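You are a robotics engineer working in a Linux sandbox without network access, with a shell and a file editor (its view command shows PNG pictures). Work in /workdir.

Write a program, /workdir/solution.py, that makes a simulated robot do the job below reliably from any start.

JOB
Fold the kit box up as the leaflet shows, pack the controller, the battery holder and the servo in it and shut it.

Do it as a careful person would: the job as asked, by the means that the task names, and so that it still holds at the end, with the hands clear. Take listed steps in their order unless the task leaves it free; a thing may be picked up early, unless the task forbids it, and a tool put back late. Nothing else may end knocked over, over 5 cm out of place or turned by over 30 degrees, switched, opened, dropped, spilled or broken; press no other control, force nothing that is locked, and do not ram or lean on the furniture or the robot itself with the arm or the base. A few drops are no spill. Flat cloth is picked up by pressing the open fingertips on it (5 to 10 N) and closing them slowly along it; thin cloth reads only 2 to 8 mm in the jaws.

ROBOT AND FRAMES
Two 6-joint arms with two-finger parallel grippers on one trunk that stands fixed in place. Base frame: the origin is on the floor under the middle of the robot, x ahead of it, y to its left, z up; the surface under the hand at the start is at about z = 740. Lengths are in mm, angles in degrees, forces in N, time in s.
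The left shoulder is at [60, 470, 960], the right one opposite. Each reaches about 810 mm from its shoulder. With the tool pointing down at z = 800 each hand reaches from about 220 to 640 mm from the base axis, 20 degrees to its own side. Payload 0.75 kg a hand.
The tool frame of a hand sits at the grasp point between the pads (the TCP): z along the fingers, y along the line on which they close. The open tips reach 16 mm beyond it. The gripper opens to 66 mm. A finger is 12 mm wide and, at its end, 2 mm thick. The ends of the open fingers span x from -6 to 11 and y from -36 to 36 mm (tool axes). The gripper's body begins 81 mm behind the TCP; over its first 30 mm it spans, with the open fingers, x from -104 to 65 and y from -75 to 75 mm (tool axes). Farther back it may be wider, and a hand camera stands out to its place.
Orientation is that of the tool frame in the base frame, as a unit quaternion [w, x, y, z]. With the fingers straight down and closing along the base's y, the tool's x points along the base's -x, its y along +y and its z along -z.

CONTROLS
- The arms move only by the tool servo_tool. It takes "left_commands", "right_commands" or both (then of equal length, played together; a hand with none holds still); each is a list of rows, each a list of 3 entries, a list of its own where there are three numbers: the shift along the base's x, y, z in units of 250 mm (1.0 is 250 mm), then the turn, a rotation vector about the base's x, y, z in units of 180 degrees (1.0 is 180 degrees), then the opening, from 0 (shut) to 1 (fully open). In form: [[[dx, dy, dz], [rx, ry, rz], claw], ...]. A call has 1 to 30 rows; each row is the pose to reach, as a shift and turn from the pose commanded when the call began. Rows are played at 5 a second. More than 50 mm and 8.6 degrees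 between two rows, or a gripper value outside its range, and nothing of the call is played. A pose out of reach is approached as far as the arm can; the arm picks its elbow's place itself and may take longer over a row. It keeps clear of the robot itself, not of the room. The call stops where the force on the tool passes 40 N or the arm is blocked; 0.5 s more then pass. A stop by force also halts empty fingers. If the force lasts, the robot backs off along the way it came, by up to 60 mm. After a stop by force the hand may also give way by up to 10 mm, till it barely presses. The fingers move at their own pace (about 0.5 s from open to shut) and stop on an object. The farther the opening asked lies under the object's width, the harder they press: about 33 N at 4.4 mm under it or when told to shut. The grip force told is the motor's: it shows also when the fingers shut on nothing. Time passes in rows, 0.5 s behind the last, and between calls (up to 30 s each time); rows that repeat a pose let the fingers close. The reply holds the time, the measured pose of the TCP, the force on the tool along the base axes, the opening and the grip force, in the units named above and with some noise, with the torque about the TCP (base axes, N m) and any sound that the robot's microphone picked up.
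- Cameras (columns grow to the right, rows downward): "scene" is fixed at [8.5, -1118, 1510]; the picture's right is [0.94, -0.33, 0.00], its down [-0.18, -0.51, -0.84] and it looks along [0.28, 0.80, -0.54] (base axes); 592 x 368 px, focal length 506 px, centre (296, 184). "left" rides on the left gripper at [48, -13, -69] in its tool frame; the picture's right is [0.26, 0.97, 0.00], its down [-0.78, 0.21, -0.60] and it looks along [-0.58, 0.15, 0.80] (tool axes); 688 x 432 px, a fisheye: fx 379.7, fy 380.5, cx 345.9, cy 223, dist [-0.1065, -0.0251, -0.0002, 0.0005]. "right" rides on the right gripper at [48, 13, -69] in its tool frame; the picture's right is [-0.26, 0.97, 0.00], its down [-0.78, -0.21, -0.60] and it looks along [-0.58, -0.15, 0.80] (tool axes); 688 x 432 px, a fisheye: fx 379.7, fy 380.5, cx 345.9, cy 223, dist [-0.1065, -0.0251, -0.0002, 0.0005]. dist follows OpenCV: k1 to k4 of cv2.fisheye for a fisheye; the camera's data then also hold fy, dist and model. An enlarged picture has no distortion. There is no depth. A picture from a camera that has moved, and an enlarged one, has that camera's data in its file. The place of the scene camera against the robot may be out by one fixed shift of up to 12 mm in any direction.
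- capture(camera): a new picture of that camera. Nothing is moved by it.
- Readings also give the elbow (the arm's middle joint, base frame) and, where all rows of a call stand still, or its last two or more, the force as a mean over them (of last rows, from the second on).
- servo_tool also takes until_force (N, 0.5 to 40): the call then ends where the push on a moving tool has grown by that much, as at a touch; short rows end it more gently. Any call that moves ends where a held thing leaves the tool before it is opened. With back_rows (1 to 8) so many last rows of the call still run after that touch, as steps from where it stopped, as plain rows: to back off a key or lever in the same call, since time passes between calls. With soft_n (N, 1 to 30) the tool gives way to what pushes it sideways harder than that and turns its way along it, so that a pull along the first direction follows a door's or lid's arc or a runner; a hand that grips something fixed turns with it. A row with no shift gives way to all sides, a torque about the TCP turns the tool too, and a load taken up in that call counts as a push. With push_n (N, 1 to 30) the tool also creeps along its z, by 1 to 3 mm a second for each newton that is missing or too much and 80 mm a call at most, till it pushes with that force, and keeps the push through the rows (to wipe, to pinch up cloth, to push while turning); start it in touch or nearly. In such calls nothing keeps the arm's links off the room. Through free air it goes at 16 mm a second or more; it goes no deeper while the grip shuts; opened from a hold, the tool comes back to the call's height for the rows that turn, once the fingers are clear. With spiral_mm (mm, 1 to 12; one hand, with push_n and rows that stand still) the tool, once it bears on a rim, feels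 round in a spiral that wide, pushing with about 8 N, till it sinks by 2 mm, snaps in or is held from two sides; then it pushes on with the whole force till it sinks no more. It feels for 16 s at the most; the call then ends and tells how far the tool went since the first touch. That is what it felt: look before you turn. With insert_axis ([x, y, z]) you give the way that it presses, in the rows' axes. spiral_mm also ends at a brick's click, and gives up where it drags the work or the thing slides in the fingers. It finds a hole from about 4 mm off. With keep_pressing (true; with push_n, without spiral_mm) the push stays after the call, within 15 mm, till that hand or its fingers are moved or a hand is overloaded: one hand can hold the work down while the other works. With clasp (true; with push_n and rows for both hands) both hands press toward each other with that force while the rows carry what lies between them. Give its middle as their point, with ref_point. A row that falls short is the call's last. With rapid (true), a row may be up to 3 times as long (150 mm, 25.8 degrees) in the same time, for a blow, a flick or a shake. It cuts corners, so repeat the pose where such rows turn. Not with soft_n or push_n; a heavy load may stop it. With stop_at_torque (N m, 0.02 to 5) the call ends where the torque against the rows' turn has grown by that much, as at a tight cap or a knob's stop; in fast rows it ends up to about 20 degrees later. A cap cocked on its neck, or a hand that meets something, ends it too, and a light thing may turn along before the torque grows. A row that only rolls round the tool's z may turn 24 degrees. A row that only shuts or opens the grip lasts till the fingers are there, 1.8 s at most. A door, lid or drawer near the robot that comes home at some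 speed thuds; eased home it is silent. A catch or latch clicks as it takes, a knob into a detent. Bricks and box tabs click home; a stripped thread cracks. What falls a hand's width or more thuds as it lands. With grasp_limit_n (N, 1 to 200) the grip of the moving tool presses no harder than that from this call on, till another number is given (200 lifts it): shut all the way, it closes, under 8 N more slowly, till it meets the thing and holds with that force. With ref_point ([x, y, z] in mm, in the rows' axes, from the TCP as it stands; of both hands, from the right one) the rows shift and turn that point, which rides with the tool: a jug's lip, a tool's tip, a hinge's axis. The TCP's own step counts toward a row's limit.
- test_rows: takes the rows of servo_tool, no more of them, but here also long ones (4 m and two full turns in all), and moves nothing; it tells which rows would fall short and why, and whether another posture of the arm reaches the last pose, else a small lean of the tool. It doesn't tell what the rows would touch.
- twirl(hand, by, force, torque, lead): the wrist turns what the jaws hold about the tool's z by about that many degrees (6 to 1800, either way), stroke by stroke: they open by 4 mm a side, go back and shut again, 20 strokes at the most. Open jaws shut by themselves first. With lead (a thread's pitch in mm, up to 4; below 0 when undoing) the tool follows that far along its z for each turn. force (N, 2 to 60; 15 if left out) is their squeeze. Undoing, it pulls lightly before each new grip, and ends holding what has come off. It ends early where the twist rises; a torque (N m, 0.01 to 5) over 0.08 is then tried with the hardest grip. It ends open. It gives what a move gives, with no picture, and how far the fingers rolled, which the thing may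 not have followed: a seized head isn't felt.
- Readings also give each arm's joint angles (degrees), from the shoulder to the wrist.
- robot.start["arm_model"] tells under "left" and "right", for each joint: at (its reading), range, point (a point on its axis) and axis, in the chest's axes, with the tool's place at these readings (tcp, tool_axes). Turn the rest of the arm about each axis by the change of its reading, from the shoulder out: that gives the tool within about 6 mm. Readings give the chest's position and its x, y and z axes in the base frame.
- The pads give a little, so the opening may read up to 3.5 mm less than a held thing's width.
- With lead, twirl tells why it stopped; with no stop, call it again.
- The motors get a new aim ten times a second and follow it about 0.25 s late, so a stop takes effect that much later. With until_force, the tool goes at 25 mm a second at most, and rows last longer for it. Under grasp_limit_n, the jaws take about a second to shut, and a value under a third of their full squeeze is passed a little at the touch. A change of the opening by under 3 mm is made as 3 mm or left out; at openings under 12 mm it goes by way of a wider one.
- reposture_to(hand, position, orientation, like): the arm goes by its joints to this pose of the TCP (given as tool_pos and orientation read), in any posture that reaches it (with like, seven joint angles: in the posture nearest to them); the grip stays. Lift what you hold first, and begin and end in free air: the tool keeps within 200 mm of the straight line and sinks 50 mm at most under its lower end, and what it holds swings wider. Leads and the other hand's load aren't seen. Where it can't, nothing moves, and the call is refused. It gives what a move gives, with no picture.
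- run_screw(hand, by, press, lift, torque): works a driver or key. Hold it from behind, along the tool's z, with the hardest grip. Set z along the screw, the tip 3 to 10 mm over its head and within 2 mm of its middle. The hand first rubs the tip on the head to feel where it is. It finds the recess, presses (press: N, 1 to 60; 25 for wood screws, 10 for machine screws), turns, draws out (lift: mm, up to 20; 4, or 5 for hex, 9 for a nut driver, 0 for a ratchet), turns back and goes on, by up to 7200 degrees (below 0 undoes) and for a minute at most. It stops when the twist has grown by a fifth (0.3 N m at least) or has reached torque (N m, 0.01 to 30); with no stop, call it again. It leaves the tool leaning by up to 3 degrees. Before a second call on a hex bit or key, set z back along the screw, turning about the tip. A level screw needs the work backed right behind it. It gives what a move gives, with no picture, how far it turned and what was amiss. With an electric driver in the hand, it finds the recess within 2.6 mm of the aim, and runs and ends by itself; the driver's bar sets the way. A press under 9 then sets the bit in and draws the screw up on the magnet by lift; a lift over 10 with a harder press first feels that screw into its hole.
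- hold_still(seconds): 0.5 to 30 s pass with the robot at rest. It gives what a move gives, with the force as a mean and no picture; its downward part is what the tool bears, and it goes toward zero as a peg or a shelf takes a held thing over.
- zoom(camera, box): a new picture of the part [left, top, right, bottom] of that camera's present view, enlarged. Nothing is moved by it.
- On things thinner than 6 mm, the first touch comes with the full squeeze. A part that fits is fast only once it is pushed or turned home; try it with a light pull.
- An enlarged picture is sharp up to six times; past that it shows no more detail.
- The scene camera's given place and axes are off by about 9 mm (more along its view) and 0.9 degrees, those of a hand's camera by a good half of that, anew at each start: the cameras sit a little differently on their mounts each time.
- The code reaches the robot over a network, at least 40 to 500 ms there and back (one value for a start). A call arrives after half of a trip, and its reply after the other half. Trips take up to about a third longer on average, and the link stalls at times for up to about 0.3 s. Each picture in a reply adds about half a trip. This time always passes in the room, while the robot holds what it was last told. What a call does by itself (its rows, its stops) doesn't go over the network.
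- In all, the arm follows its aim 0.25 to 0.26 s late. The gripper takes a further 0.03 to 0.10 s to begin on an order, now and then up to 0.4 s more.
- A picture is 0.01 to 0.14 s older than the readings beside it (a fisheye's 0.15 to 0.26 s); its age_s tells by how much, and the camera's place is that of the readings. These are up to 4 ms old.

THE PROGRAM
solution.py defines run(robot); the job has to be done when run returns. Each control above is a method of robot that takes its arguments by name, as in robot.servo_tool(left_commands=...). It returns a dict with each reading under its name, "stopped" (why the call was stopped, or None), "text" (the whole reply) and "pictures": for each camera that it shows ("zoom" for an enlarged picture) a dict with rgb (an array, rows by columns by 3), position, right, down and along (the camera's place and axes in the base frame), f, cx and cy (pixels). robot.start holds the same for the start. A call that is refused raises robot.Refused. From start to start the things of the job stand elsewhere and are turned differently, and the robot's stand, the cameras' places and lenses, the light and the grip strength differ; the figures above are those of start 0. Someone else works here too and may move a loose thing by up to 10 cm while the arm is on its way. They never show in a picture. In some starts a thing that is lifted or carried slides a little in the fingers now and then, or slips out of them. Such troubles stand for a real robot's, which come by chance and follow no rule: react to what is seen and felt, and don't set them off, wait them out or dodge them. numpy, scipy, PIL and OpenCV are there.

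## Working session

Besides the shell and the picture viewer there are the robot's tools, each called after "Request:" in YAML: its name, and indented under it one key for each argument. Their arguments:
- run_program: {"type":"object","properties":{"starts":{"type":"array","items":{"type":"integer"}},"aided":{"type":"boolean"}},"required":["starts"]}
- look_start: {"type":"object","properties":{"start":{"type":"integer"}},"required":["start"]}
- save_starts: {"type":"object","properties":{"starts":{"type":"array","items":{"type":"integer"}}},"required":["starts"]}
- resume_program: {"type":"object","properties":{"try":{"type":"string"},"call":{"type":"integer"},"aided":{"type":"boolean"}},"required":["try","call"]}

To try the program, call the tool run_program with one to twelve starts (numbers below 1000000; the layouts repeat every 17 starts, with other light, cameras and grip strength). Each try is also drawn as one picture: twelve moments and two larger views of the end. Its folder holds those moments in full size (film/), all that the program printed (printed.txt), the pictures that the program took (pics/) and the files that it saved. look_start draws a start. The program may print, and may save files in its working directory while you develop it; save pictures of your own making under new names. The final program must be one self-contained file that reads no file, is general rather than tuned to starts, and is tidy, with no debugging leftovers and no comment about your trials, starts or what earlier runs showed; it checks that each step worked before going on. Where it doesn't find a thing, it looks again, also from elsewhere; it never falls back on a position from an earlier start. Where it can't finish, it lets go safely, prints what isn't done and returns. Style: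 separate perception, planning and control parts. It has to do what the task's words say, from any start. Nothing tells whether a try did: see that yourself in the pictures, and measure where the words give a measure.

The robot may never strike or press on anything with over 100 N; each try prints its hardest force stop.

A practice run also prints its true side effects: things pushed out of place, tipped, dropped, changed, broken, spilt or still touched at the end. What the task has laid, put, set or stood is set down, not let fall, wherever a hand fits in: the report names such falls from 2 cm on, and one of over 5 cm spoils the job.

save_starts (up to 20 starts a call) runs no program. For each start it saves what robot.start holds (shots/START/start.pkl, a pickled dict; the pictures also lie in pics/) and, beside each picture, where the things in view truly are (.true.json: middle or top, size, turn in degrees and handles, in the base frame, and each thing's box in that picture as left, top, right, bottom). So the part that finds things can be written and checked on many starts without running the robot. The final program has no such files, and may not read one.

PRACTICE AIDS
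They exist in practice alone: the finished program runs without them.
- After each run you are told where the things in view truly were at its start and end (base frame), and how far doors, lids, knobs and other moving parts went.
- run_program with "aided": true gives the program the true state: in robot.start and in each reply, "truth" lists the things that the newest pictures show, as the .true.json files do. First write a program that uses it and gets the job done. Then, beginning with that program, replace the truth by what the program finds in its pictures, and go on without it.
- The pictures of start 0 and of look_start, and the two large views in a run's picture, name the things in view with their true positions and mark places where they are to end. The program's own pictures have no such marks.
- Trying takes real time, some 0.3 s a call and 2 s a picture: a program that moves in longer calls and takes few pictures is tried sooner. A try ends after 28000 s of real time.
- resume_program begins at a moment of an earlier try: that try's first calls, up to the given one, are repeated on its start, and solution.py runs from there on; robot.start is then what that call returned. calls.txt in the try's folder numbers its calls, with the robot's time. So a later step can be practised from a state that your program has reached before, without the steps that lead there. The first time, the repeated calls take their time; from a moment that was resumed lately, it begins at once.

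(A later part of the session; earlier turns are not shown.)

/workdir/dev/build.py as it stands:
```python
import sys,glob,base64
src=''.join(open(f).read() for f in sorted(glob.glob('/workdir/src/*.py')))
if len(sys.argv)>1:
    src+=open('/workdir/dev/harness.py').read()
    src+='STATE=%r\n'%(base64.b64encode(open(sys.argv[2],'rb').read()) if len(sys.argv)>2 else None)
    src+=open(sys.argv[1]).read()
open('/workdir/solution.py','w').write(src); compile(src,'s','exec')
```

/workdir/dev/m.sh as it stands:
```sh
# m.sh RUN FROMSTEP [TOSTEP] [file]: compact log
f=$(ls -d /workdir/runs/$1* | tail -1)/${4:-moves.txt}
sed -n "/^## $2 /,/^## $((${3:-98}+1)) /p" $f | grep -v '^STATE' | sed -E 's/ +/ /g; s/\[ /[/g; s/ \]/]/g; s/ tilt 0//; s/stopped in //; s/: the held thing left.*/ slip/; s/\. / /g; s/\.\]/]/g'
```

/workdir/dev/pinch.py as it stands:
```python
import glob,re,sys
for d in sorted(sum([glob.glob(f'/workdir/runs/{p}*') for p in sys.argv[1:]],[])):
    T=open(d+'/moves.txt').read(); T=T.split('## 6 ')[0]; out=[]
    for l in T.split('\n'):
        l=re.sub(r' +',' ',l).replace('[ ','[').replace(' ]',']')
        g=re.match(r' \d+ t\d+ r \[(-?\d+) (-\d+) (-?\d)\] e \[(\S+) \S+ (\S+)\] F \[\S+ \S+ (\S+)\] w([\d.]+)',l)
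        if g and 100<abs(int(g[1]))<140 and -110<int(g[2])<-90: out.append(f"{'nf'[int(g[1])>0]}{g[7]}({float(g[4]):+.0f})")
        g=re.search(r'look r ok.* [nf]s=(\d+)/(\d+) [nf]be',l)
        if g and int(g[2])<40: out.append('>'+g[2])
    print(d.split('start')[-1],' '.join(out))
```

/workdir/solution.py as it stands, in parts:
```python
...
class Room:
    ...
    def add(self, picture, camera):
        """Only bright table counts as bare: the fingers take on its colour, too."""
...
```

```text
truly, at the end (base frame, mm): kit box wall top middle [397.0, 59.0, 793.0], turned to 89.7 degrees (shut 90.0, open 0.0); kit box lid flap middle [396.0, 51.0, 776.0], turned to 88.6 degrees (shut 90.0, open 0.0); kit box front wall middle [397.0, 62.0, 767.0], turned to 89.4 degrees (shut 90.0, open 0.0); kit box lid middle [386.0, -31.0, 795.0], turned to 90.8 degrees (shut 90.0, open 0.0); kit box right lid wing middle [301.0, -16.0, 775.0], turned to 92.5 degrees (shut 90.0, open 0.0); kit box right side middle [296.0, -12.0, 767.0], turned to 90.0 degrees (shut 90.0, open 0.0); kit box left side middle [477.0, -35.0, 767.0], turned to 91.1 degrees (shut 90.0, open 0.0); kit box back wall middle [375.0, -111.0, 767.0], turned to 87.4 degrees (shut 90.0, open 0.0); leaflet middle [785.0, -214.0, 873.0], turned -90.0 degrees
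truly, parts that move: kit box right side turns from 90 (shut) to 0 (open) degrees: 0 at the start, -0.1 to 152.5 on the way, 90 at the end; kit box back wall turns from 90 (shut) to 0 (open) degrees: -0 at the start, -0.7 to 87.4 on the way, 87.4 at the end; kit box right back ear turns from 90 (shut) to 0 (open) degrees: 0 at the start, -50.8 to 153.7 on the way, 89.5 at the end; kit box front wall turns from 90 (shut) to 0 (open) degrees: -0 at the start, -0.1 to 90.5 on the way, 89.4 at the end; kit box right front ear turns from 90 (shut) to 0 (open) degrees: -0 at the start, -50.9 to 149.3 on the way, 89.6 at the end; kit box wall top turns from 90 (shut) to 0 (open) degrees: -0 at the start, -0 to 96.6 on the way, 89.7 at the end; kit box left side turns from 90 (shut) to 0 (open) degrees: 0 at the start, -0.2 to 158.4 on the way, 91.1 at the end; kit box inner wall turns from 90 (shut) to 0 (open) degrees: -0 at the start, -0 to 100.4 on the way, 89.5 at the end

start 435: the program ran to its end; ended at 439 s after 191 calls; force stops 0; side effects: none; picture: runs/113_start435/film.png
truly, at the start (base frame, mm): kit box middle [354.0, 13.0, 741.0], turned 163.0 degrees; controller middle [519.0, 284.0, 750.0], turned -27.0 degrees; kit box inside top [353.0, 12.0, 743.0], turned 163.0 degrees; battery holder middle [499.0, 377.0, 750.0], turned 13.0 degrees; servo middle [282.0, 243.0, 750.0], turned -48.0 degrees; kit box back wall middle [321.0, -94.0, 741.0], turned to -0.0 degrees (shut 90.0, open 0.0); kit box right side middle [241.0, 47.0, 741.0], turned to 0.0 degrees (shut 90.0, open 0.0); kit box right back ear middle [209.0, -60.0, 741.0], turned to 0.0 degrees (shut 90.0, open 0.0); kit box front wall middle [386.0, 121.0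, 741.0], turned to -0.0 degrees (shut 90.0, open 0.0); kit box left side middle [466.0, -21.0, 741.0], turned to 0.0 degrees (shut 90.0, open 0.0); kit box lid middle [291.0, -197.0, 741.0], turned to 0.0 degrees (shut 90.0, open 0.0); kit box left back ear middle [434.0, -128.0, 741.0], turned to 0.0 degrees (shut 90.0, open 0.0); kit box right front ear middle [274.0, 155.0, 741.0], turned to -0.0 degrees (shut 90.0, open 0.0); kit box right lid wing middle [187.0, -169.0, 741.0], turned to 0.0 degrees (shut 90.0, open 0.0); kit box wall top middle [394.0, 148.0, 741.0], turned to -0.0 degrees (shut 90.0, open 0.0); kit box inner wall middle [402.0, 176.0, 741.0], turned to -0.0 degrees (shut 90.0, open 0.0)
truly, at the end (base frame, mm): kit box wall top middle [391.0, 56.0, 793.0], turned to 89.3 degrees (shut 90.0, open 0.0); kit box lid flap middle [391.0, 48.0, 775.0], turned to 88.2 degrees (shut 90.0, open 0.0); kit box inner wall middle [391.0, 52.0, 767.0], turned to 89.9 degrees (shut 90.0, open 0.0); kit box front wall middle [392.0, 59.0, 767.0], turned to 89.4 degrees (shut 90.0, open 0.0); kit box lid middle [381.0, -34.0, 794.0], turned to 91.3 degrees (shut 90.0, open 0.0); kit box right lid wing middle [295.0, -20.0, 774.0], turned to 91.6 degrees (shut 90.0, open 0.0); kit box right side middle [290.0, -16.0, 767.0], turned to 89.2 degrees (shut 90.0, open 0.0); kit box left side middle [472.0, -38.0, 767.0], turned to 91.3 degrees (shut 90.0, open 0.0); kit box back wall middle [371.0, -114.0, 767.0], turned to 87.4 degrees (shut 90.0, open 0.0); leaflet middle [666.0, -9.0, 873.0], turned -93.0 degrees
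truly, parts that move: kit box back wall turns from 90 (shut) to 0 (open) degrees: -0 at the start, -0.7 to 87.4 on the way, 87.4 at the end; kit box right side turns from 90 (shut) to 0 (open) degrees: 0 at the start, 0 to 148 on the way, 89.2 at the end; kit box right back ear turns from 90 (shut) to 0 (open) degrees: 0 at the start, -33.1 to 154 on the way, 89.6 at the end; kit box front wall turns from 90 (shut) to 0 (open) degrees: -0 at the start, -0.1 to 90.5 on the way, 89.4 at the end; kit box left side turns from 90 (shut) to 0 (open) degrees: 0 at the start, -0.3 to 158.1 on the way, 91.3 at the end; kit box lid turns from 90 (shut) to 0 (open) degrees: 0 at the start, -4.1 to 91.3 on the way, 91.3 at the end; kit box left back ear turns from 90 (shut) to 0 (open) degrees: 0 at the start, -65.3 to 151.5 on the way, 87.8 at the end; kit box right front ear turns from 90 (shut) to 0 (open) degrees: -0 at the start, -33.1 to 149.2 on the way, 89.6 at the end

start 436: the program ran to its end; ended at 475 s after 202 calls; force stops 0; side effects: none; picture: runs/113_start436/film.png
truly, at the start (base frame, mm): kit box middle [368.0, -283.0, 741.0], turned 158.0 degrees; controller middle [323.0, 151.0, 750.0], turned -121.0 degrees; kit box inside top [367.0, -285.0, 743.0], turned 158.0 degrees; battery holder middle [472.0, 67.0, 750.0], turned 7.0 degrees; servo middle [306.0, -27.0, 750.0], turned -60.0 degrees; kit box left side middle [476.0, -328.0, 741.0], turned to 0.0 degrees (shut 90.0, open 0.0); kit box back wall middle [325.0, -387.0, 741.0], turned to -0.0 degrees (shut 90.0, open 0.0); kit box left back ear middle [434.0, -431.0, 741.0], turned to 0.0 degrees (shut 90.0, open 0.0); kit box front wall middle [410.0, -179.0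, 741.0], turned to -0.0 degrees (shut 90.0, open 0.0); kit box left front ear middle [519.0, -223.0, 741.0], turned to -0.0 degrees (shut 90.0, open 0.0); kit box right side middle [259.0, -239.0, 741.0], turned to 0.0 degrees (shut 90.0, open 0.0); kit box right front ear middle [302.0, -135.0, 741.0], turned to -0.0 degrees (shut 90.0, open 0.0); kit box lid middle [285.0, -486.0, 741.0], turned to 0.0 degrees (shut 90.0, open 0.0); kit box left lid wing middle [383.0, -530.0, 741.0], turned to 0.0 degrees (shut 90.0, open 0.0); kit box right back ear middle [217.0, -343.0, 741.0], turned to 0.0 degrees (shut 90.0, open 0.0); kit box inner wall middle [432.0, -126.0, 741.0], turned to -0.0 degrees (shut 90.0, open 0.0)
truly, at the end (base frame, mm): kit box wall top middle [390.0, 57.0, 793.0], turned to 89.9 degrees (shut 90.0, open 0.0); kit box lid flap middle [388.0, 49.0, 771.0], turned to 87.3 degrees (shut 90.0, open 0.0); kit box inner wall middle [389.0, 54.0, 767.0], turned to 89.3 degrees (shut 90.0, open 0.0); kit box front wall middle [390.0, 61.0, 767.0], turned to 89.4 degrees (shut 90.0, open 0.0); kit box lid middle [377.0, -32.0, 792.0], turned to 92.4 degrees (shut 90.0, open 0.0); kit box right lid wing middle [292.0, -18.0, 773.0], turned to 92.1 degrees (shut 90.0, open 0.0); kit box right side middle [288.0, -13.0, 767.0], turned to 89.7 degrees (shut 90.0, open 0.0); kit box left side middle [468.0, -38.0, 767.0], turned to 91.3 degrees (shut 90.0, open 0.0); kit box back wall middle [367.0, -112.0, 767.0], turned to 87.5 degrees (shut 90.0, open 0.0); leaflet middle [676.0, -213.0, 873.0], turned -74.0 degrees
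truly, parts that move: kit box left side turns from 90 (shut) to 0 (open) degrees: 0 at the start, 0 to 158.3 on the way, 91.3 at the end; kit box back wall turns from 90 (shut) to 0 (open) degrees: -0 at the start, -1 to 87.5 on the way, 87.5 at the end; kit box left back ear turns from 90 (shut) to 0 (open) degrees: 0 at the start, -65.6 to 154.9 on the way, 90.1 at the end; kit box front wall turns from 90 (shut) to 0 (open) degrees: -0 at the start, -0.1 to 90.5 on the way, 89.4 at the end; kit box left front ear turns from 90 (shut) to 0 (open) degrees: -0 at the start, -69.8 to 147.5 on the way, 89.6 at the end; kit box right side turns from 90 (shut) to 0 (open) degrees: 0 at the start, 0 to 149.7 on the way, 89.7 at the end; kit box right front ear turns from 90 (shut) to 0 (open) degrees: -0 at the start, -40.1 to 148.4 on the way, 89.6 at the end; kit box lid turns from 90 (shut) to 0 (open) degrees: 0 at the start, -4.7 to 92.4 on the way, 92.4 at the end
```

```bash
cd /workdir && python3 dev/pinch.py 113; for d in runs/113_*; do tail -1 $d/log.txt | sed -E "s/.*tilt/${d: -3}/" | cut -c1-110; done
```

```text
423 n44.6(+1) >19 f44.6(+3) >16
426 f44.4(-3) >16 n44.5(+2) >19
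427 f44.2(-3) >0 n44.5(+3) >19 f44.5(-2) >16
428 f44.5(-2) >20 n44.5(+3) >20
429 n44.3(+3) >19 f44.8(-0) >0 f44.3(+0) >20
430 f44.5(-3) >20 n47.6(+3) n47.6(+3) n44.1(+3) >0 n44.5(+4) >19
431 f41.6(-3) f61.9(+0) f44.4(-4) >19 n44.4(+2) >20
432 f44.4(-4) >19 n44.8(+0) n62.0(-1) n44.4(+3) >20
433 f45.2(+0) f62.1(-2) f44.7(-4) >17 n47.6(+3) n47.6(+3) n43.8(+2) n61.8(-3) n44.7(+3) n44.7(-1) >19
434 f44.5(-3) >18 n49.3(+5) n44.5(+2) >19
435 f44.5(-2) >18 n44.5(+1) n44.5(-2) >19
436 f44.4(-4) n44.4(+3) >20
423 0 front=89 top=88 inner=91 lid=92 flap=88 fs=91 ffe=90 fw=92 ns=90 nfe=90 nw=91
426 0 front=89 top=88 inner=91 lid=93 flap=87 fs=91 ffe=90 fw=93 ns=91 nfe=90 nw=93
427 0 front=89 top=90 inner=90 lid=93 flap=86 fs=91 ffe=90 fw=93 ns=90 nfe=90 nw=93
428 0 front=89 top=91 inner=88 lid=92 flap=88 fs=91 ffe=90 fw=93 ns=90 nfe=90 nw=93
429 0 front=89 top=88 inner=91 lid=92 flap=88 fs=91 ffe=90 fw=92 ns=90 nfe=90 nw=91
430 0 front=89 top=90 inner=89 lid=93 flap=87 fs=91 ffe=90 fw=93 ns=90 nfe=90 nw=93
431 0 front=90 top=90 inner=89 lid=91 flap=88 fs=91 ffe=90 fw=93 ns=91 nfe=90 nw=93
432 0 front=89 top=88 inner=91 lid=91 flap=88 fs=91 ffe=90 fw=93 ns=89 nfe=90 nw=92
433 0 front=89 top=90 inner=89 lid=92 flap=87 fs=91 ffe=90 fw=92 ns=90 nfe=90 nw=92
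434 0 front=89 top=90 inner=90 lid=91 flap=89 fs=91 ffe=90 fw=93 ns=90 nfe=90 nw=92
435 0 front=89 top=89 inner=90 lid=91 flap=88 fs=91 ffe=90 fw=92 ns=89 nfe=90 nw=92
436 0 front=89 top=90 inner=89 lid=92 flap=87 fs=91 ffe=90 fw=92 ns=90 nfe=90 nw=92
```

```bash
cd /workdir && sh dev/m.sh 113_start429 10 10 | cut -c1-140 | head -42
```

```text
## 10 roll in the front wall
 95 t240 l~ [-94 56 69] e [-0.9 0.7 -3.3] F [8 -8 -7] w30.2 0N
 !! 96 row 19 (left hand) slip
 97 t252 l [-94 49 97] e [-0.5 4.3 -8.1] F [-1 1 -9] w30.1 0N
 98 t255 l~ [2 185 80] e [1.6 3.2 -4.3] F [1 0 6] w65.9 0N
 99 t257 l [-3 156 24] e [-3.2 0.4 -1] F [-13 7 5] w65.9 0N
 100 t259 r~ [-2 -36 23] e [-1.5 -1.4 -2.4] F [-9 -11 7] w0.0 24N
 101 t261 r [-1 -35 6] e [-0.9 0.4 0.4] F [-8 -9 23] w0.0 25N
 102 t266 l [-1 114 91] e [-1.2 -1.1 -2.6] F [15 -11 -6] w65.9 0N
 103 t268 l~ [0 199 89] e [-0.3 -1.2 -2.1] F [13 -9 -7] w65.9 0N
[104] look l ok 94 0.58 [401.2 -61.1 -5.3] T399,-65,-6 front=0/0 back=0/0 ffe=89/86
 105 t270 l [-5 207 101] e [-1.5 -0.7 -0.7] F [11 -7 -7] w65.9 0N
 105 t270 r [-1 -41 17] e [-0.3 -0 -1.4] F [9 11 -11] w0.0 25N
 106 t271 r [-1 -48 28] e [-0.6 0.9 -1.7] F [10 11 -10] w0.0 25N
 107 t273 r [0 -68 62] e [0.5 0.2 -1.4] F [10 11 -9] w0.0 24N
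 108 t277 l~ [-54 168 170] e [-2.2 0.3 -0.3] F [-12 12 -1] w65.9 0N
 108 t277 r~ [-16 -231 170] e [-0.8 0.8 0.4] F [11 11 -3] w65.6 0N
[109] look l ok 192 0.74 [398 -61.8 -5.1] T399,-65,-6 ffe=89/86
[110] look r ok 188 0.81 [397.7 -61.2 -5.2] T399,-65,-6 ffe=89/86
 111 t282 r~ [-1 -115 13] e [-0.7 -0.1 -0.5] F [3 2 6] w0.0 26N
 111 t282 l~ [-93 54 72] e [0.2 -0.8 0.4] F [1 1 4] w30.4 0N
 112 t283 r [-1 -116 4] e [-1.4 -1.4 -0.1] F [1 0 22] w0.0 26N
 114 t294 l [-93 45 102] e [0.1 0.4 -3.6] F [-1 0 -9] w29.9 0N
 115 t297 l~ [1 181 86] e [0.9 -0.3 1.5] F [2 -2 6] w65.9 0N
 116 t299 l [-2 156 25] e [-2.3 0.5 -0.5] F [-11 8 6] w65.9 0N
 117 t301 r~ [0 -36 24] e [0.3 -1.3 -1.4] F [-9 -10 8] w0.0 26N
 118 t303 r [0 -36 6] e [0 -0.5 0.2] F [-7 -10 25] w0.0 26N
 119 t308 l [0 115 91] e [0.4 -0.1 -2.4] F [16 -11 -6] w65.9 0N
 120 t310 l~ [-3 200 89] e [-2.5 0.2 -2.5] F [14 -7 -7] w65.9 0N
[121] look l ok 90 0.57 [400.1 -58.6 -5.1] T399,-64,-6 front=40/38 back=8/9 ffe=89/86
 122 t314 l~ [48 80 74] e [-0.3 -0.2 1.7] F [3 -4 4] w36.3 0N
 123 t316 l [47 81 37] e [-1 1.3 -0.1] F [-4 6 7] w1.9 33N
 124 t319 l [46 79 70] e [-2.3 -0.8 -2.4] F [-1 0 -9] w35.8 0N
 125 t321 l~ [-47 82 69] e [0.5 2.2 -2.6] F [11 -18 -7] w35.8 0N
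 126 t324 l [-49 82 37] e [-0.8 2.1 0.2] F [0 2 7] w1.9 33N
 127 t326 l [-50 81 70] e [-1.6 1.2 -1.5] F [-1 1 -8] w35.8 0N
[128] look l ok 121 0.97 [400.6 -58 -5.1] T400,-64,-5 front=36/34
 129 t330 l~ [-1 205 73] e [-0.8 -0.8 2.1] F [3 -1 7] w28.5 0N
 !! 131 row 17 (left hand) slip
 131 t339 l [0 76 25] e [-0.2 2.5 0.9] F [-3 3 -1] w26.9 5N
 132 t341 l [2 79 20] e [1.7 -0.9 5.5] F [-1 3 15] w19.4 31N
 132 t341 r [0 -38 6] e [-0.2 -2.6 0.2] F [-11 -15 29] w0.0 26N
```

```bash
cd /workdir && python3 dev/build.py && cp solution.py /tmp/solution_114.py && wc -l solution.py && awk 'length>132' solution.py | wc -l && grep -nE "truth|open\(|pickle|imwrite|time\.|start [0-9]|debug|TODO" solution.py; grep -n "print(" solution.py; python3 - <<'EOF'
import ast,re,collections
s=open('/workdir/solution.py').read(); t=ast.parse(s)
names=set()
for n in ast.walk(t):
    if isinstance(n,(ast.FunctionDef,ast.ClassDef)): names.add(n.name)
    if isinstance(n,(ast.Import,ast.ImportFrom)): names|={(a.asname or a.name) for a in n.names}
for n in t.body:
    if isinstance(n,ast.Assign): names|={x.id for tg in n.targets for x in ast.walk(tg) if isinstance(x,ast.Name)}
c=collections.Counter(re.findall(r'\w+',s))
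print('unused:',[n for n in names if c[n]<2 and not n.startswith('__')])
EOF
head -32 solution.py
```

```text
2118 solution.py
0
516:def in_the_open(rgb, inside):
1637:                print(f"Could not {title}: {trouble}.")
2118:    print("Not done: " + "; ".join(title for title, _ in steps) if steps else "The box is folded, packed and shut.")
unused: ['run']
"""Folds a roll-end kit box, packs three parts in it and shuts it.

Parts of this file: models (arms, hands, box), perception, control, planning, job.
The box frame has its origin in the middle of the box's floor, on the table: u runs
across the box away from the robot, v towards the double front wall, z up.
"""
import re
from collections import namedtuple
from contextlib import suppress
from functools import cache, partial
from itertools import product

import cv2
import numpy as np
from scipy.ndimage import median_filter, minimum_filter1d
from scipy.optimize import least_squares
from scipy.spatial import cKDTree
from scipy.spatial.transform import Rotation

# ----------------------------------------------------------------------------------------
# Models: frames
# ----------------------------------------------------------------------------------------

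TABLE_Z = 740.0
UP = np.array([0.0, 0.0, 1.0])
DOWN = np.diag([-1.0, 1.0, -1.0])


class Failed(Exception):
    """A step of the job cannot be completed."""
```

Request:
run_program:
  starts: [1010,1011,1012,1013,1014,1015,1016,1017,1018,1019,1020,1021]
  aided: false

```text
start 1010: the program ran to its end; ended at 487 s after 196 calls; force stops 2, the hardest at 40 N; side effects: none; picture: runs/114_start1010/film.png
truly, at the start (base frame, mm): kit box middle [351.0, -104.0, 741.0], turned 157.0 degrees; controller middle [344.0, 179.0, 750.0], turned 138.0 degrees; kit box inside top [351.0, -106.0, 743.0], turned 157.0 degrees; battery holder middle [517.0, 268.0, 750.0], turned -95.0 degrees; servo middle [356.0, 290.0, 750.0], turned -73.0 degrees; kit box inner wall middle [419.0, 51.0, 741.0], turned to -0.0 degrees (shut 90.0, open 0.0); kit box right side middle [244.0, -58.0, 741.0], turned to 0.0 degrees (shut 90.0, open 0.0); kit box right front ear middle [289.0, 45.0, 741.0], turned to -0.0 degrees (shut 90.0, open 0.0); kit box wall top middle [407.0, 25.0, 741.0], turned to -0.0 degrees (shut 90.0, open 0.0); kit box right back ear middle [200.0, -160.0, 741.0], turned to 0.0 degrees (shut 90.0, open 0.0); kit box front wall middle [396.0, -1.0, 741.0], turned to -0.0 degrees (shut 90.0, open 0.0); kit box back wall middle [307.0, -207.0, 741.0], turned to -0.0 degrees (shut 90.0, open 0.0); kit box left side middle [459.0, -151.0, 741.0], turned to 0.0 degrees (shut 90.0, open 0.0); kit box left front ear middle [503.0, -47.0, 741.0], turned to -0.0 degrees (shut 90.0, open 0.0); kit box left back ear middle [414.0, -253.0, 741.0], turned to 0.0 degrees (shut 90.0, open 0.0); kit box right lid wing middle [165.0, -266.0,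 741.0], turned to 0.0 degrees (shut 90.0, open 0.0)
truly, at the end (base frame, mm): kit box wall top middle [395.0, 54.0, 793.0], turned to 89.0 degrees (shut 90.0, open 0.0); kit box lid flap middle [394.0, 46.0, 772.0], turned to 87.4 degrees (shut 90.0, open 0.0); kit box front wall middle [395.0, 58.0, 767.0], turned to 89.4 degrees (shut 90.0, open 0.0); kit box lid middle [385.0, -36.0, 793.0], turned to 92.3 degrees (shut 90.0, open 0.0); kit box right lid wing middle [299.0, -22.0, 773.0], turned to 91.3 degrees (shut 90.0, open 0.0); kit box right side middle [294.0, -18.0, 767.0], turned to 89.7 degrees (shut 90.0, open 0.0); kit box left side middle [476.0, -39.0, 767.0], turned to 91.1 degrees (shut 90.0, open 0.0); kit box back wall middle [375.0, -116.0, 767.0], turned to 87.6 degrees (shut 90.0, open 0.0); leaflet middle [641.0, -37.0, 873.0], turned -81.0 degrees
truly, parts that move: kit box inner wall turns from 90 (shut) to 0 (open) degrees: -0 at the start, -0 to 103.8 on the way, 90.2 at the end; kit box right side turns from 90 (shut) to 0 (open) degrees: 0 at the start, -0.1 to 151 on the way, 89.7 at the end; kit box right front ear turns from 90 (shut) to 0 (open) degrees: -0 at the start, -45 to 148.6 on the way, 89.6 at the end; kit box wall top turns from 90 (shut) to 0 (open) degrees: -0 at the start, -0 to 96.7 on the way, 89 at the end; kit box right back ear turns from 90 (shut) to 0 (open) degrees: 0 at the start, -45 to 156.2 on the way, 91 at the end; kit box front wall turns from 90 (shut) to 0 (open) degrees: -0 at the start, -0.1 to 90.5 on the way, 89.4 at the end; kit box back wall turns from 90 (shut) to 0 (open) degrees: -0 at the start, -0.4 to 87.6 on the way, 87.6 at the end; kit box left side turns from 90 (shut) to 0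 (open) degrees: 0 at the start, 0 to 158.7 on the way, 91.1 at the end
The box is folded, packed and shut.

start 1011: the program ran to its end; ended at 554 s after 224 calls; force stops 1, the hardest at 40 N; side effects: none; picture: runs/114_start1011/film.png
truly, at the start (base frame, mm): kit box middle [362.0, -173.0, 741.0], turned 147.0 degrees; controller middle [447.0, 92.0, 750.0], turned 21.0 degrees; kit box inside top [361.0, -174.0, 743.0], turned 147.0 degrees; battery holder middle [294.0, 80.0, 750.0], turned -84.0 degrees; servo middle [460.0, 180.0, 750.0], turned -112.0 degrees; kit box right side middle [263.0, -110.0, 741.0], turned to 0.0 degrees (shut 90.0, open 0.0); kit box right front ear middle [324.0, -15.0, 741.0], turned to -0.0 degrees (shut 90.0, open 0.0); kit box back wall middle [301.0, -267.0, 741.0], turned to -0.0 degrees (shut 90.0, open 0.0); kit box right back ear middle [203.0, -204.0, 741.0], turned to 0.0 degrees (shut 90.0, open 0.0); kit box front wall middle [422.0, -78.0, 741.0], turned to -0.0 degrees (shut 90.0, open 0.0); kit box inner wall middle [453.0, -30.0, 741.0], turned to -0.0 degrees (shut 90.0, open 0.0); kit box wall top middle [438.0, -54.0, 741.0], turned to -0.0 degrees (shut 90.0, open 0.0); kit box left side middle [460.0, -236.0, 741.0], turned to 0.0 degrees (shut 90.0, open 0.0); kit box left back ear middle [400.0, -330.0, 741.0], turned to 0.0 degrees (shut 90.0, open 0.0); kit box lid middle [243.0, -358.0, 741.0], turned to 0.0 degrees (shut 90.0, open 0.0); kit box left front ear middle [521.0, -141.0, 741.0], turned to -0.0 degrees (shut 90.0, open 0.0)
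truly, at the end (base frame, mm): kit box wall top middle [388.0, 49.0, 792.0], turned to 92.3 degrees (shut 90.0, open 0.0); kit box lid flap middle [387.0, 41.0, 770.0], turned to 86.8 degrees (shut 90.0, open 0.0); kit box inner wall middle [388.0, 45.0, 767.0], turned to 86.9 degrees (shut 90.0, open 0.0); kit box front wall middle [389.0, 52.0, 767.0], turned to 89.5 degrees (shut 90.0, open 0.0); kit box lid middle [374.0, -41.0, 792.0], turned to 92.9 degrees (shut 90.0, open 0.0); kit box right lid wing middle [290.0, -24.0, 772.0], turned to 92.7 degrees (shut 90.0, open 0.0); kit box right side middle [285.0, -20.0, 767.0], turned to 90.6 degrees (shut 90.0, open 0.0); kit box left side middle [465.0, -47.0, 767.0], turned to 91.3 degrees (shut 90.0, open 0.0); kit box back wall middle [362.0, -120.0, 767.0], turned to 87.6 degrees (shut 90.0, open 0.0); leaflet middle [647.0, -317.0, 873.0], turned -92.0 degrees
truly, parts that move: kit box right side turns from 90 (shut) to 0 (open) degrees: 0 at the start, -0.2 to 152.9 on the way, 90.6 at the end; kit box right front ear turns from 90 (shut) to 0 (open) degrees: -0 at the start, -52.4 to 150.6 on the way, 89.6 at the end; kit box back wall turns from 90 (shut) to 0 (open) degrees: -0 at the start, -0.2 to 87.6 on the way, 87.6 at the end; kit box right back ear turns from 90 (shut) to 0 (open) degrees: 0 at the start, -52.3 to 152.2 on the way, 88.6 at the end; kit box front wall turns from 90 (shut) to 0 (open) degrees: -0 at the start, -0.1 to 90.4 on the way, 89.5 at the end; kit box inner wall turns from 90 (shut) to 0 (open) degrees: -0 at the start, -0 to 102.3 on the way, 86.9 at the end; kit box wall top turns from 90 (shut) to 0 (open) degrees: -0 at the start, -0 to 97.8 on the way, 92.3 at the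 end; kit box left side turns from 90 (shut) to 0 (open) degrees: 0 at the start, 0 to 158.1 on the way, 91.3 at the end
Could not raise one side: it has slipped out of the fingers.
Could not raise the other side: it lies flat again.
The box is folded, packed and shut.

start 1012: the program ran to its end; ended at 473 s after 203 calls; force stops 1, the hardest at 40 N; side effects: none; picture: runs/114_start1012/film.png
truly, at the start (base frame, mm): kit box middle [403.0, -67.0, 741.0], turned 149.0 degrees; controller middle [574.0, 138.0, 750.0], turned -57.0 degrees; kit box inside top [402.0, -69.0, 743.0], turned 149.0 degrees; battery holder middle [306.0, 254.0, 750.0], turned 123.0 degrees; servo middle [540.0, 282.0, 750.0], turned 123.0 degrees; kit box right front ear middle [360.0, 89.0, 741.0], turned to -0.0 degrees (shut 90.0, open 0.0); kit box right back ear middle [245.0, -103.0, 741.0], turned to 0.0 degrees (shut 90.0, open 0.0); kit box inner wall middle [490.0, 78.0, 741.0], turned to -0.0 degrees (shut 90.0, open 0.0); kit box right side middle [302.0, -7.0, 741.0], turned to 0.0 degrees (shut 90.0, open 0.0); kit box wall top middle [475.0, 54.0, 741.0], turned to -0.0 degrees (shut 90.0, open 0.0); kit box front wall middle [460.0, 29.0, 741.0], turned to -0.0 degrees (shut 90.0, open 0.0); kit box back wall middle [345.0, -164.0, 741.0], turned to -0.0 degrees (shut 90.0, open 0.0); kit box right lid wing middle [197.0, -204.0, 741.0], turned to 0.0 degrees (shut 90.0, open 0.0); kit box lid middle [290.0, -255.0, 741.0], turned to -0.0 degrees (shut 90.0, open 0.0); kit box left back ear middle [446.0, -223.0, 741.0], turned to 0.0 degrees (shut 90.0, open 0.0); kit box left side middle [503.0, -127.0, 741.0], turned to 0.0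 degrees (shut 90.0, open 0.0)
truly, at the end (base frame, mm): kit box wall top middle [397.0, 59.0, 792.0], turned to 91.3 degrees (shut 90.0, open 0.0); kit box lid flap middle [396.0, 50.0, 771.0], turned to 87.1 degrees (shut 90.0, open 0.0); kit box inner wall middle [396.0, 55.0, 767.0], turned to 87.9 degrees (shut 90.0, open 0.0); kit box front wall middle [397.0, 62.0, 767.0], turned to 89.4 degrees (shut 90.0, open 0.0); kit box lid middle [385.0, -31.0, 792.0], turned to 92.6 degrees (shut 90.0, open 0.0); kit box right lid wing middle [300.0, -17.0, 772.0], turned to 92.2 degrees (shut 90.0, open 0.0); kit box right side middle [295.0, -12.0, 767.0], turned to 89.7 degrees (shut 90.0, open 0.0); kit box left side middle [476.0, -36.0, 767.0], turned to 91.2 degrees (shut 90.0, open 0.0); kit box back wall middle [375.0, -111.0, 767.0], turned to 87.5 degrees (shut 90.0, open 0.0); leaflet middle [785.0, -214.0, 873.0], turned -90.0 degrees
truly, parts that move: kit box right front ear turns from 90 (shut) to 0 (open) degrees: -0 at the start, -46.8 to 150.2 on the way, 89.6 at the end; kit box right back ear turns from 90 (shut) to 0 (open) degrees: 0 at the start, -46.8 to 153 on the way, 88.9 at the end; kit box inner wall turns from 90 (shut) to 0 (open) degrees: -0 at the start, -0 to 101.6 on the way, 87.9 at the end; kit box right side turns from 90 (shut) to 0 (open) degrees: 0 at the start, 0 to 151.4 on the way, 89.7 at the end; kit box wall top turns from 90 (shut) to 0 (open) degrees: -0 at the start, -0 to 96.9 on the way, 91.3 at the end; kit box front wall turns from 90 (shut) to 0 (open) degrees: -0 at the start, -0.1 to 90.5 on the way, 89.4 at the end; kit box back wall turns from 90 (shut) to 0 (open) degrees: -0 at the start, -0.4 to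 87.5 on the way, 87.5 at the end; kit box right lid wing turns from 90 (shut) to 0 (open) degrees: 0 at the start, 0 to 127.5 on the way, 92.2 at the end
Could not raise the other side: stopped in row 2 (right hand): the force on the tool passed its limit at 40 N (the readings are from after the stop); the commanded pose is now the measured one.
The box is folded, packed and shut.

start 1013: the program ran to its end; ended at 535 s after 203 calls; force stops 0; side effects: none; picture: runs/114_start1013/film.png
truly, at the start (base frame, mm): kit box middle [354.0, 13.0, 741.0], turned 163.0 degrees; controller middle [519.0, 284.0, 750.0], turned -27.0 degrees; kit box inside top [353.0, 12.0, 743.0], turned 163.0 degrees; battery holder middle [499.0, 377.0, 750.0], turned 13.0 degrees; servo middle [282.0, 243.0, 750.0], turned -48.0 degrees; kit box back wall middle [321.0, -94.0, 741.0], turned to -0.0 degrees (shut 90.0, open 0.0); kit box left side middle [466.0, -21.0, 741.0], turned to 0.0 degrees (shut 90.0, open 0.0); kit box right side middle [241.0, 47.0, 741.0], turned to 0.0 degrees (shut 90.0, open 0.0); kit box front wall middle [386.0, 121.0, 741.0], turned to -0.0 degrees (shut 90.0, open 0.0); kit box left back ear middle [434.0, -128.0, 741.0], turned to 0.0 degrees (shut 90.0, open 0.0); kit box right back ear middle [209.0, -60.0, 741.0], turned to 0.0 degrees (shut 90.0, open 0.0); kit box wall top middle [394.0, 148.0, 741.0], turned to -0.0 degrees (shut 90.0, open 0.0); kit box left front ear middle [498.0, 87.0, 741.0], turned to -0.0 degrees (shut 90.0, open 0.0); kit box right front ear middle [274.0, 155.0, 741.0], turned to -0.0 degrees (shut 90.0, open 0.0); kit box inner wall middle [402.0, 176.0, 741.0], turned to -0.0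 degrees (shut 90.0, open 0.0); kit box lid middle [291.0, -197.0, 741.0], turned to 0.0 degrees (shut 90.0, open 0.0)
truly, at the end (base frame, mm): kit box wall top middle [391.0, 56.0, 793.0], turned to 88.1 degrees (shut 90.0, open 0.0); kit box lid flap middle [390.0, 48.0, 769.0], turned to 86.5 degrees (shut 90.0, open 0.0); kit box inner wall middle [391.0, 53.0, 768.0], turned to 91.1 degrees (shut 90.0, open 0.0); kit box front wall middle [391.0, 60.0, 767.0], turned to 89.5 degrees (shut 90.0, open 0.0); kit box lid middle [381.0, -34.0, 791.0], turned to 93.2 degrees (shut 90.0, open 0.0); kit box right lid wing middle [295.0, -21.0, 771.0], turned to 92.7 degrees (shut 90.0, open 0.0); kit box right side middle [291.0, -16.0, 767.0], turned to 91.2 degrees (shut 90.0, open 0.0); kit box left lid wing middle [466.0, -41.0, 771.0], turned to 92.8 degrees (shut 90.0, open 0.0); kit box left side middle [472.0, -37.0, 767.0], turned to 91.2 degrees (shut 90.0, open 0.0); kit box back wall middle [371.0, -114.0, 767.0], turned to 87.6 degrees (shut 90.0, open 0.0); leaflet middle [666.0, -9.0, 873.0], turned -93.0 degrees
truly, parts that move: kit box back wall turns from 90 (shut) to 0 (open) degrees: -0 at the start, -0.6 to 90.5 on the way, 87.6 at the end; kit box left side turns from 90 (shut) to 0 (open) degrees: 0 at the start, 0 to 157.8 on the way, 91.2 at the end; kit box right side turns from 90 (shut) to 0 (open) degrees: 0 at the start, -0.2 to 155.9 on the way, 91.2 at the end; kit box front wall turns from 90 (shut) to 0 (open) degrees: -0 at the start, -0 to 90.5 on the way, 89.5 at the end; kit box left back ear turns from 90 (shut) to 0 (open) degrees: 0 at the start, -63.8 to 155.5 on the way, 90.6 at the end; kit box right back ear turns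 from 90 (shut) to 0 (open) degrees: 0 at the start, -62.3 to 152.9 on the way, 90 at the end; kit box wall top turns from 90 (shut) to 0 (open) degrees: -0 at the start, -0 to 97.4 on the way, 88.1 at the end; kit box left front ear turns from 90 (shut) to 0 (open) degrees: -0 at the start, -68.2 to 148.7 on the way, 89.6 at the end
Could not roll in the front wall: it lies flat again.
The box is folded, packed and shut.

start 1014: the program ran to its end; ended at 589 s after 227 calls; force stops 0; side effects: none; picture: runs/114_start1014/film.png
truly, at the start (base frame, mm): kit box middle [368.0, -283.0, 741.0], turned 158.0 degrees; controller middle [323.0, 151.0, 750.0], turned -121.0 degrees; kit box inside top [367.0, -285.0, 743.0], turned 158.0 degrees; battery holder middle [472.0, 67.0, 750.0], turned 7.0 degrees; servo middle [306.0, -27.0, 750.0], turned -60.0 degrees; kit box left back ear middle [434.0, -431.0, 741.0], turned to 0.0 degrees (shut 90.0, open 0.0); kit box left side middle [476.0, -328.0, 741.0], turned to 0.0 degrees (shut 90.0, open 0.0); kit box back wall middle [325.0, -387.0, 741.0], turned to -0.0 degrees (shut 90.0, open 0.0); kit box left lid wing middle [383.0, -530.0, 741.0], turned to 0.0 degrees (shut 90.0, open 0.0); kit box right front ear middle [302.0, -135.0, 741.0], turned to -0.0 degrees (shut 90.0, open 0.0); kit box inner wall middle [432.0, -126.0, 741.0], turned to -0.0 degrees (shut 90.0, open 0.0); kit box lid middle [285.0, -486.0, 741.0], turned to 0.0 degrees (shut 90.0, open 0.0); kit box left front ear middle [519.0, -223.0, 741.0], turned to -0.0 degrees (shut 90.0, open 0.0); leaflet middle [672.0, -215.0, 873.0], turned -73.0 degrees; kit box wall top middle [421.0, -153.0, 741.0], turned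 to -0.0 degrees (shut 90.0, open 0.0); kit box front wall middle [410.0, -179.0, 741.0], turned to -0.0 degrees (shut 90.0, open 0.0)
truly, at the end (base frame, mm): kit box wall top middle [391.0, 57.0, 793.0], turned to 87.3 degrees (shut 90.0, open 0.0); kit box lid flap middle [390.0, 48.0, 776.0], turned to 88.5 degrees (shut 90.0, open 0.0); kit box inner wall middle [390.0, 53.0, 768.0], turned to 91.9 degrees (shut 90.0, open 0.0); kit box front wall middle [391.0, 60.0, 767.0], turned to 89.4 degrees (shut 90.0, open 0.0); kit box lid middle [379.0, -33.0, 795.0], turned to 90.9 degrees (shut 90.0, open 0.0); kit box right lid wing middle [294.0, -19.0, 775.0], turned to 92.3 degrees (shut 90.0, open 0.0); kit box right side middle [290.0, -15.0, 767.0], turned to 89.8 degrees (shut 90.0, open 0.0); kit box left side middle [471.0, -38.0, 767.0], turned to 91.1 degrees (shut 90.0, open 0.0); kit box back wall middle [369.0, -113.0, 767.0], turned to 87.5 degrees (shut 90.0, open 0.0); leaflet middle [677.0, -214.0, 873.0], turned -74.0 degrees
truly, parts that move: kit box left back ear turns from 90 (shut) to 0 (open) degrees: 0 at the start, -64.7 to 156.7 on the way, 91.3 at the end; kit box left side turns from 90 (shut) to 0 (open) degrees: 0 at the start, -0.1 to 157.9 on the way, 91.1 at the end; kit box back wall turns from 90 (shut) to 0 (open) degrees: -0 at the start, -0.5 to 87.5 on the way, 87.5 at the end; kit box left lid wing turns from 90 (shut) to 0 (open) degrees: 0 at the start, 0 to 124.2 on the way, 92.6 at the end; kit box right front ear turns from 90 (shut) to 0 (open) degrees: -0 at the start, -44.8 to 147.9 on the way, 89.6 at the end; kit box inner wall turns from 90 (shut) to 0 (open) degrees: -0 at the start, -0 to 103.7 on the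 way, 91.9 at the end; kit box lid turns from 90 (shut) to 0 (open) degrees: 0 at the start, -4.4 to 90.9 on the way, 90.9 at the end; kit box left front ear turns from 90 (shut) to 0 (open) degrees: -0 at the start, -68.4 to 150.6 on the way, 89.6 at the end
Could not pack the controller: the left hand has shut on 0 mm, not on 50 mm.
The box is folded, packed and shut.

start 1015: the program ran to its end; ended at 446 s after 195 calls; force stops 0; side effects: none; picture: runs/114_start1015/film.png
truly, at the start (base frame, mm): kit box middle [299.0, -87.0, 741.0], turned 175.0 degrees; controller middle [420.0, 188.0, 750.0], turned -179.0 degrees; kit box inside top [299.0, -88.0, 743.0], turned 175.0 degrees; battery holder middle [296.0, 191.0, 750.0], turned 136.0 degrees; servo middle [334.0, 306.0, 750.0], turned 135.0 degrees; kit box front wall middle [310.0, 25.0, 741.0], turned to -0.0 degrees (shut 90.0, open 0.0); kit box left front ear middle [426.0, 15.0, 741.0], turned to -0.0 degrees (shut 90.0, open 0.0); kit box wall top middle [312.0, 54.0, 741.0], turned to -0.0 degrees (shut 90.0, open 0.0); kit box left side middle [416.0, -97.0, 741.0], turned to 0.0 degrees (shut 90.0, open 0.0); kit box inner wall middle [315.0, 82.0, 741.0], turned to -0.0 degrees (shut 90.0, open 0.0); kit box right front ear middle [193.0, 36.0, 741.0], turned to -0.0 degrees (shut 90.0, open 0.0); kit box right side middle [183.0, -76.0, 741.0], turned to 0.0 degrees (shut 90.0, open 0.0); kit box back wall middle [289.0, -198.0, 741.0], turned to -0.0 degrees (shut 90.0, open 0.0); kit box left back ear middle [406.0, -208.0, 741.0], turned to 0.0 degrees (shut 90.0, open 0.0); kit box right back ear middle [173.0, -187.0, 741.0], turned to 0.0 degrees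 (shut 90.0, open 0.0); leaflet middle [665.0, -189.0, 873.0], turned -103.0 degrees
truly, at the end (base frame, mm): kit box wall top middle [388.0, 51.0, 793.0], turned to 89.7 degrees (shut 90.0, open 0.0); kit box lid flap middle [387.0, 43.0, 769.0], turned to 86.5 degrees (shut 90.0, open 0.0); kit box inner wall middle [387.0, 47.0, 767.0], turned to 89.5 degrees (shut 90.0, open 0.0); kit box front wall middle [388.0, 54.0, 767.0], turned to 89.4 degrees (shut 90.0, open 0.0); kit box lid middle [377.0, -39.0, 791.0], turned to 93.2 degrees (shut 90.0, open 0.0); kit box right lid wing middle [292.0, -25.0, 771.0], turned to 92.5 degrees (shut 90.0, open 0.0); kit box right side middle [286.0, -21.0, 767.0], turned to 89.4 degrees (shut 90.0, open 0.0); kit box left side middle [468.0, -43.0, 767.0], turned to 91.3 degrees (shut 90.0, open 0.0); kit box back wall middle [367.0, -119.0, 767.0], turned to 87.6 degrees (shut 90.0, open 0.0); leaflet middle [665.0, -189.0, 873.0], turned -103.0 degrees
truly, parts that move: kit box front wall turns from 90 (shut) to 0 (open) degrees: -0 at the start, -0.1 to 90.5 on the way, 89.4 at the end; kit box left front ear turns from 90 (shut) to 0 (open) degrees: -0 at the start, -69.7 to 151.6 on the way, 89.6 at the end; kit box wall top turns from 90 (shut) to 0 (open) degrees: -0 at the start, -0 to 98.5 on the way, 89.7 at the end; kit box left side turns from 90 (shut) to 0 (open) degrees: 0 at the start, -0.1 to 158.2 on the way, 91.3 at the end; kit box inner wall turns from 90 (shut) to 0 (open) degrees: -0 at the start, -0 to 101.4 on the way, 89.5 at the end; kit box right front ear turns from 90 (shut) to 0 (open) degrees: -0 at the start, -38.6 to 91.8 on the way, 89.6 at the end; kit box right side turns from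 90 (shut) to 0 (open) degrees: 0 at the start, 0 to 149.3 on the way, 89.4 at the end; kit box back wall turns from 90 (shut) to 0 (open) degrees: -0 at the start, -0.9 to 87.6 on the way, 87.6 at the end
The box is folded, packed and shut.

start 1016: the program ran to its end; ended at 546 s after 240 calls; force stops 0; side effects: none; picture: runs/114_start1016/film.png
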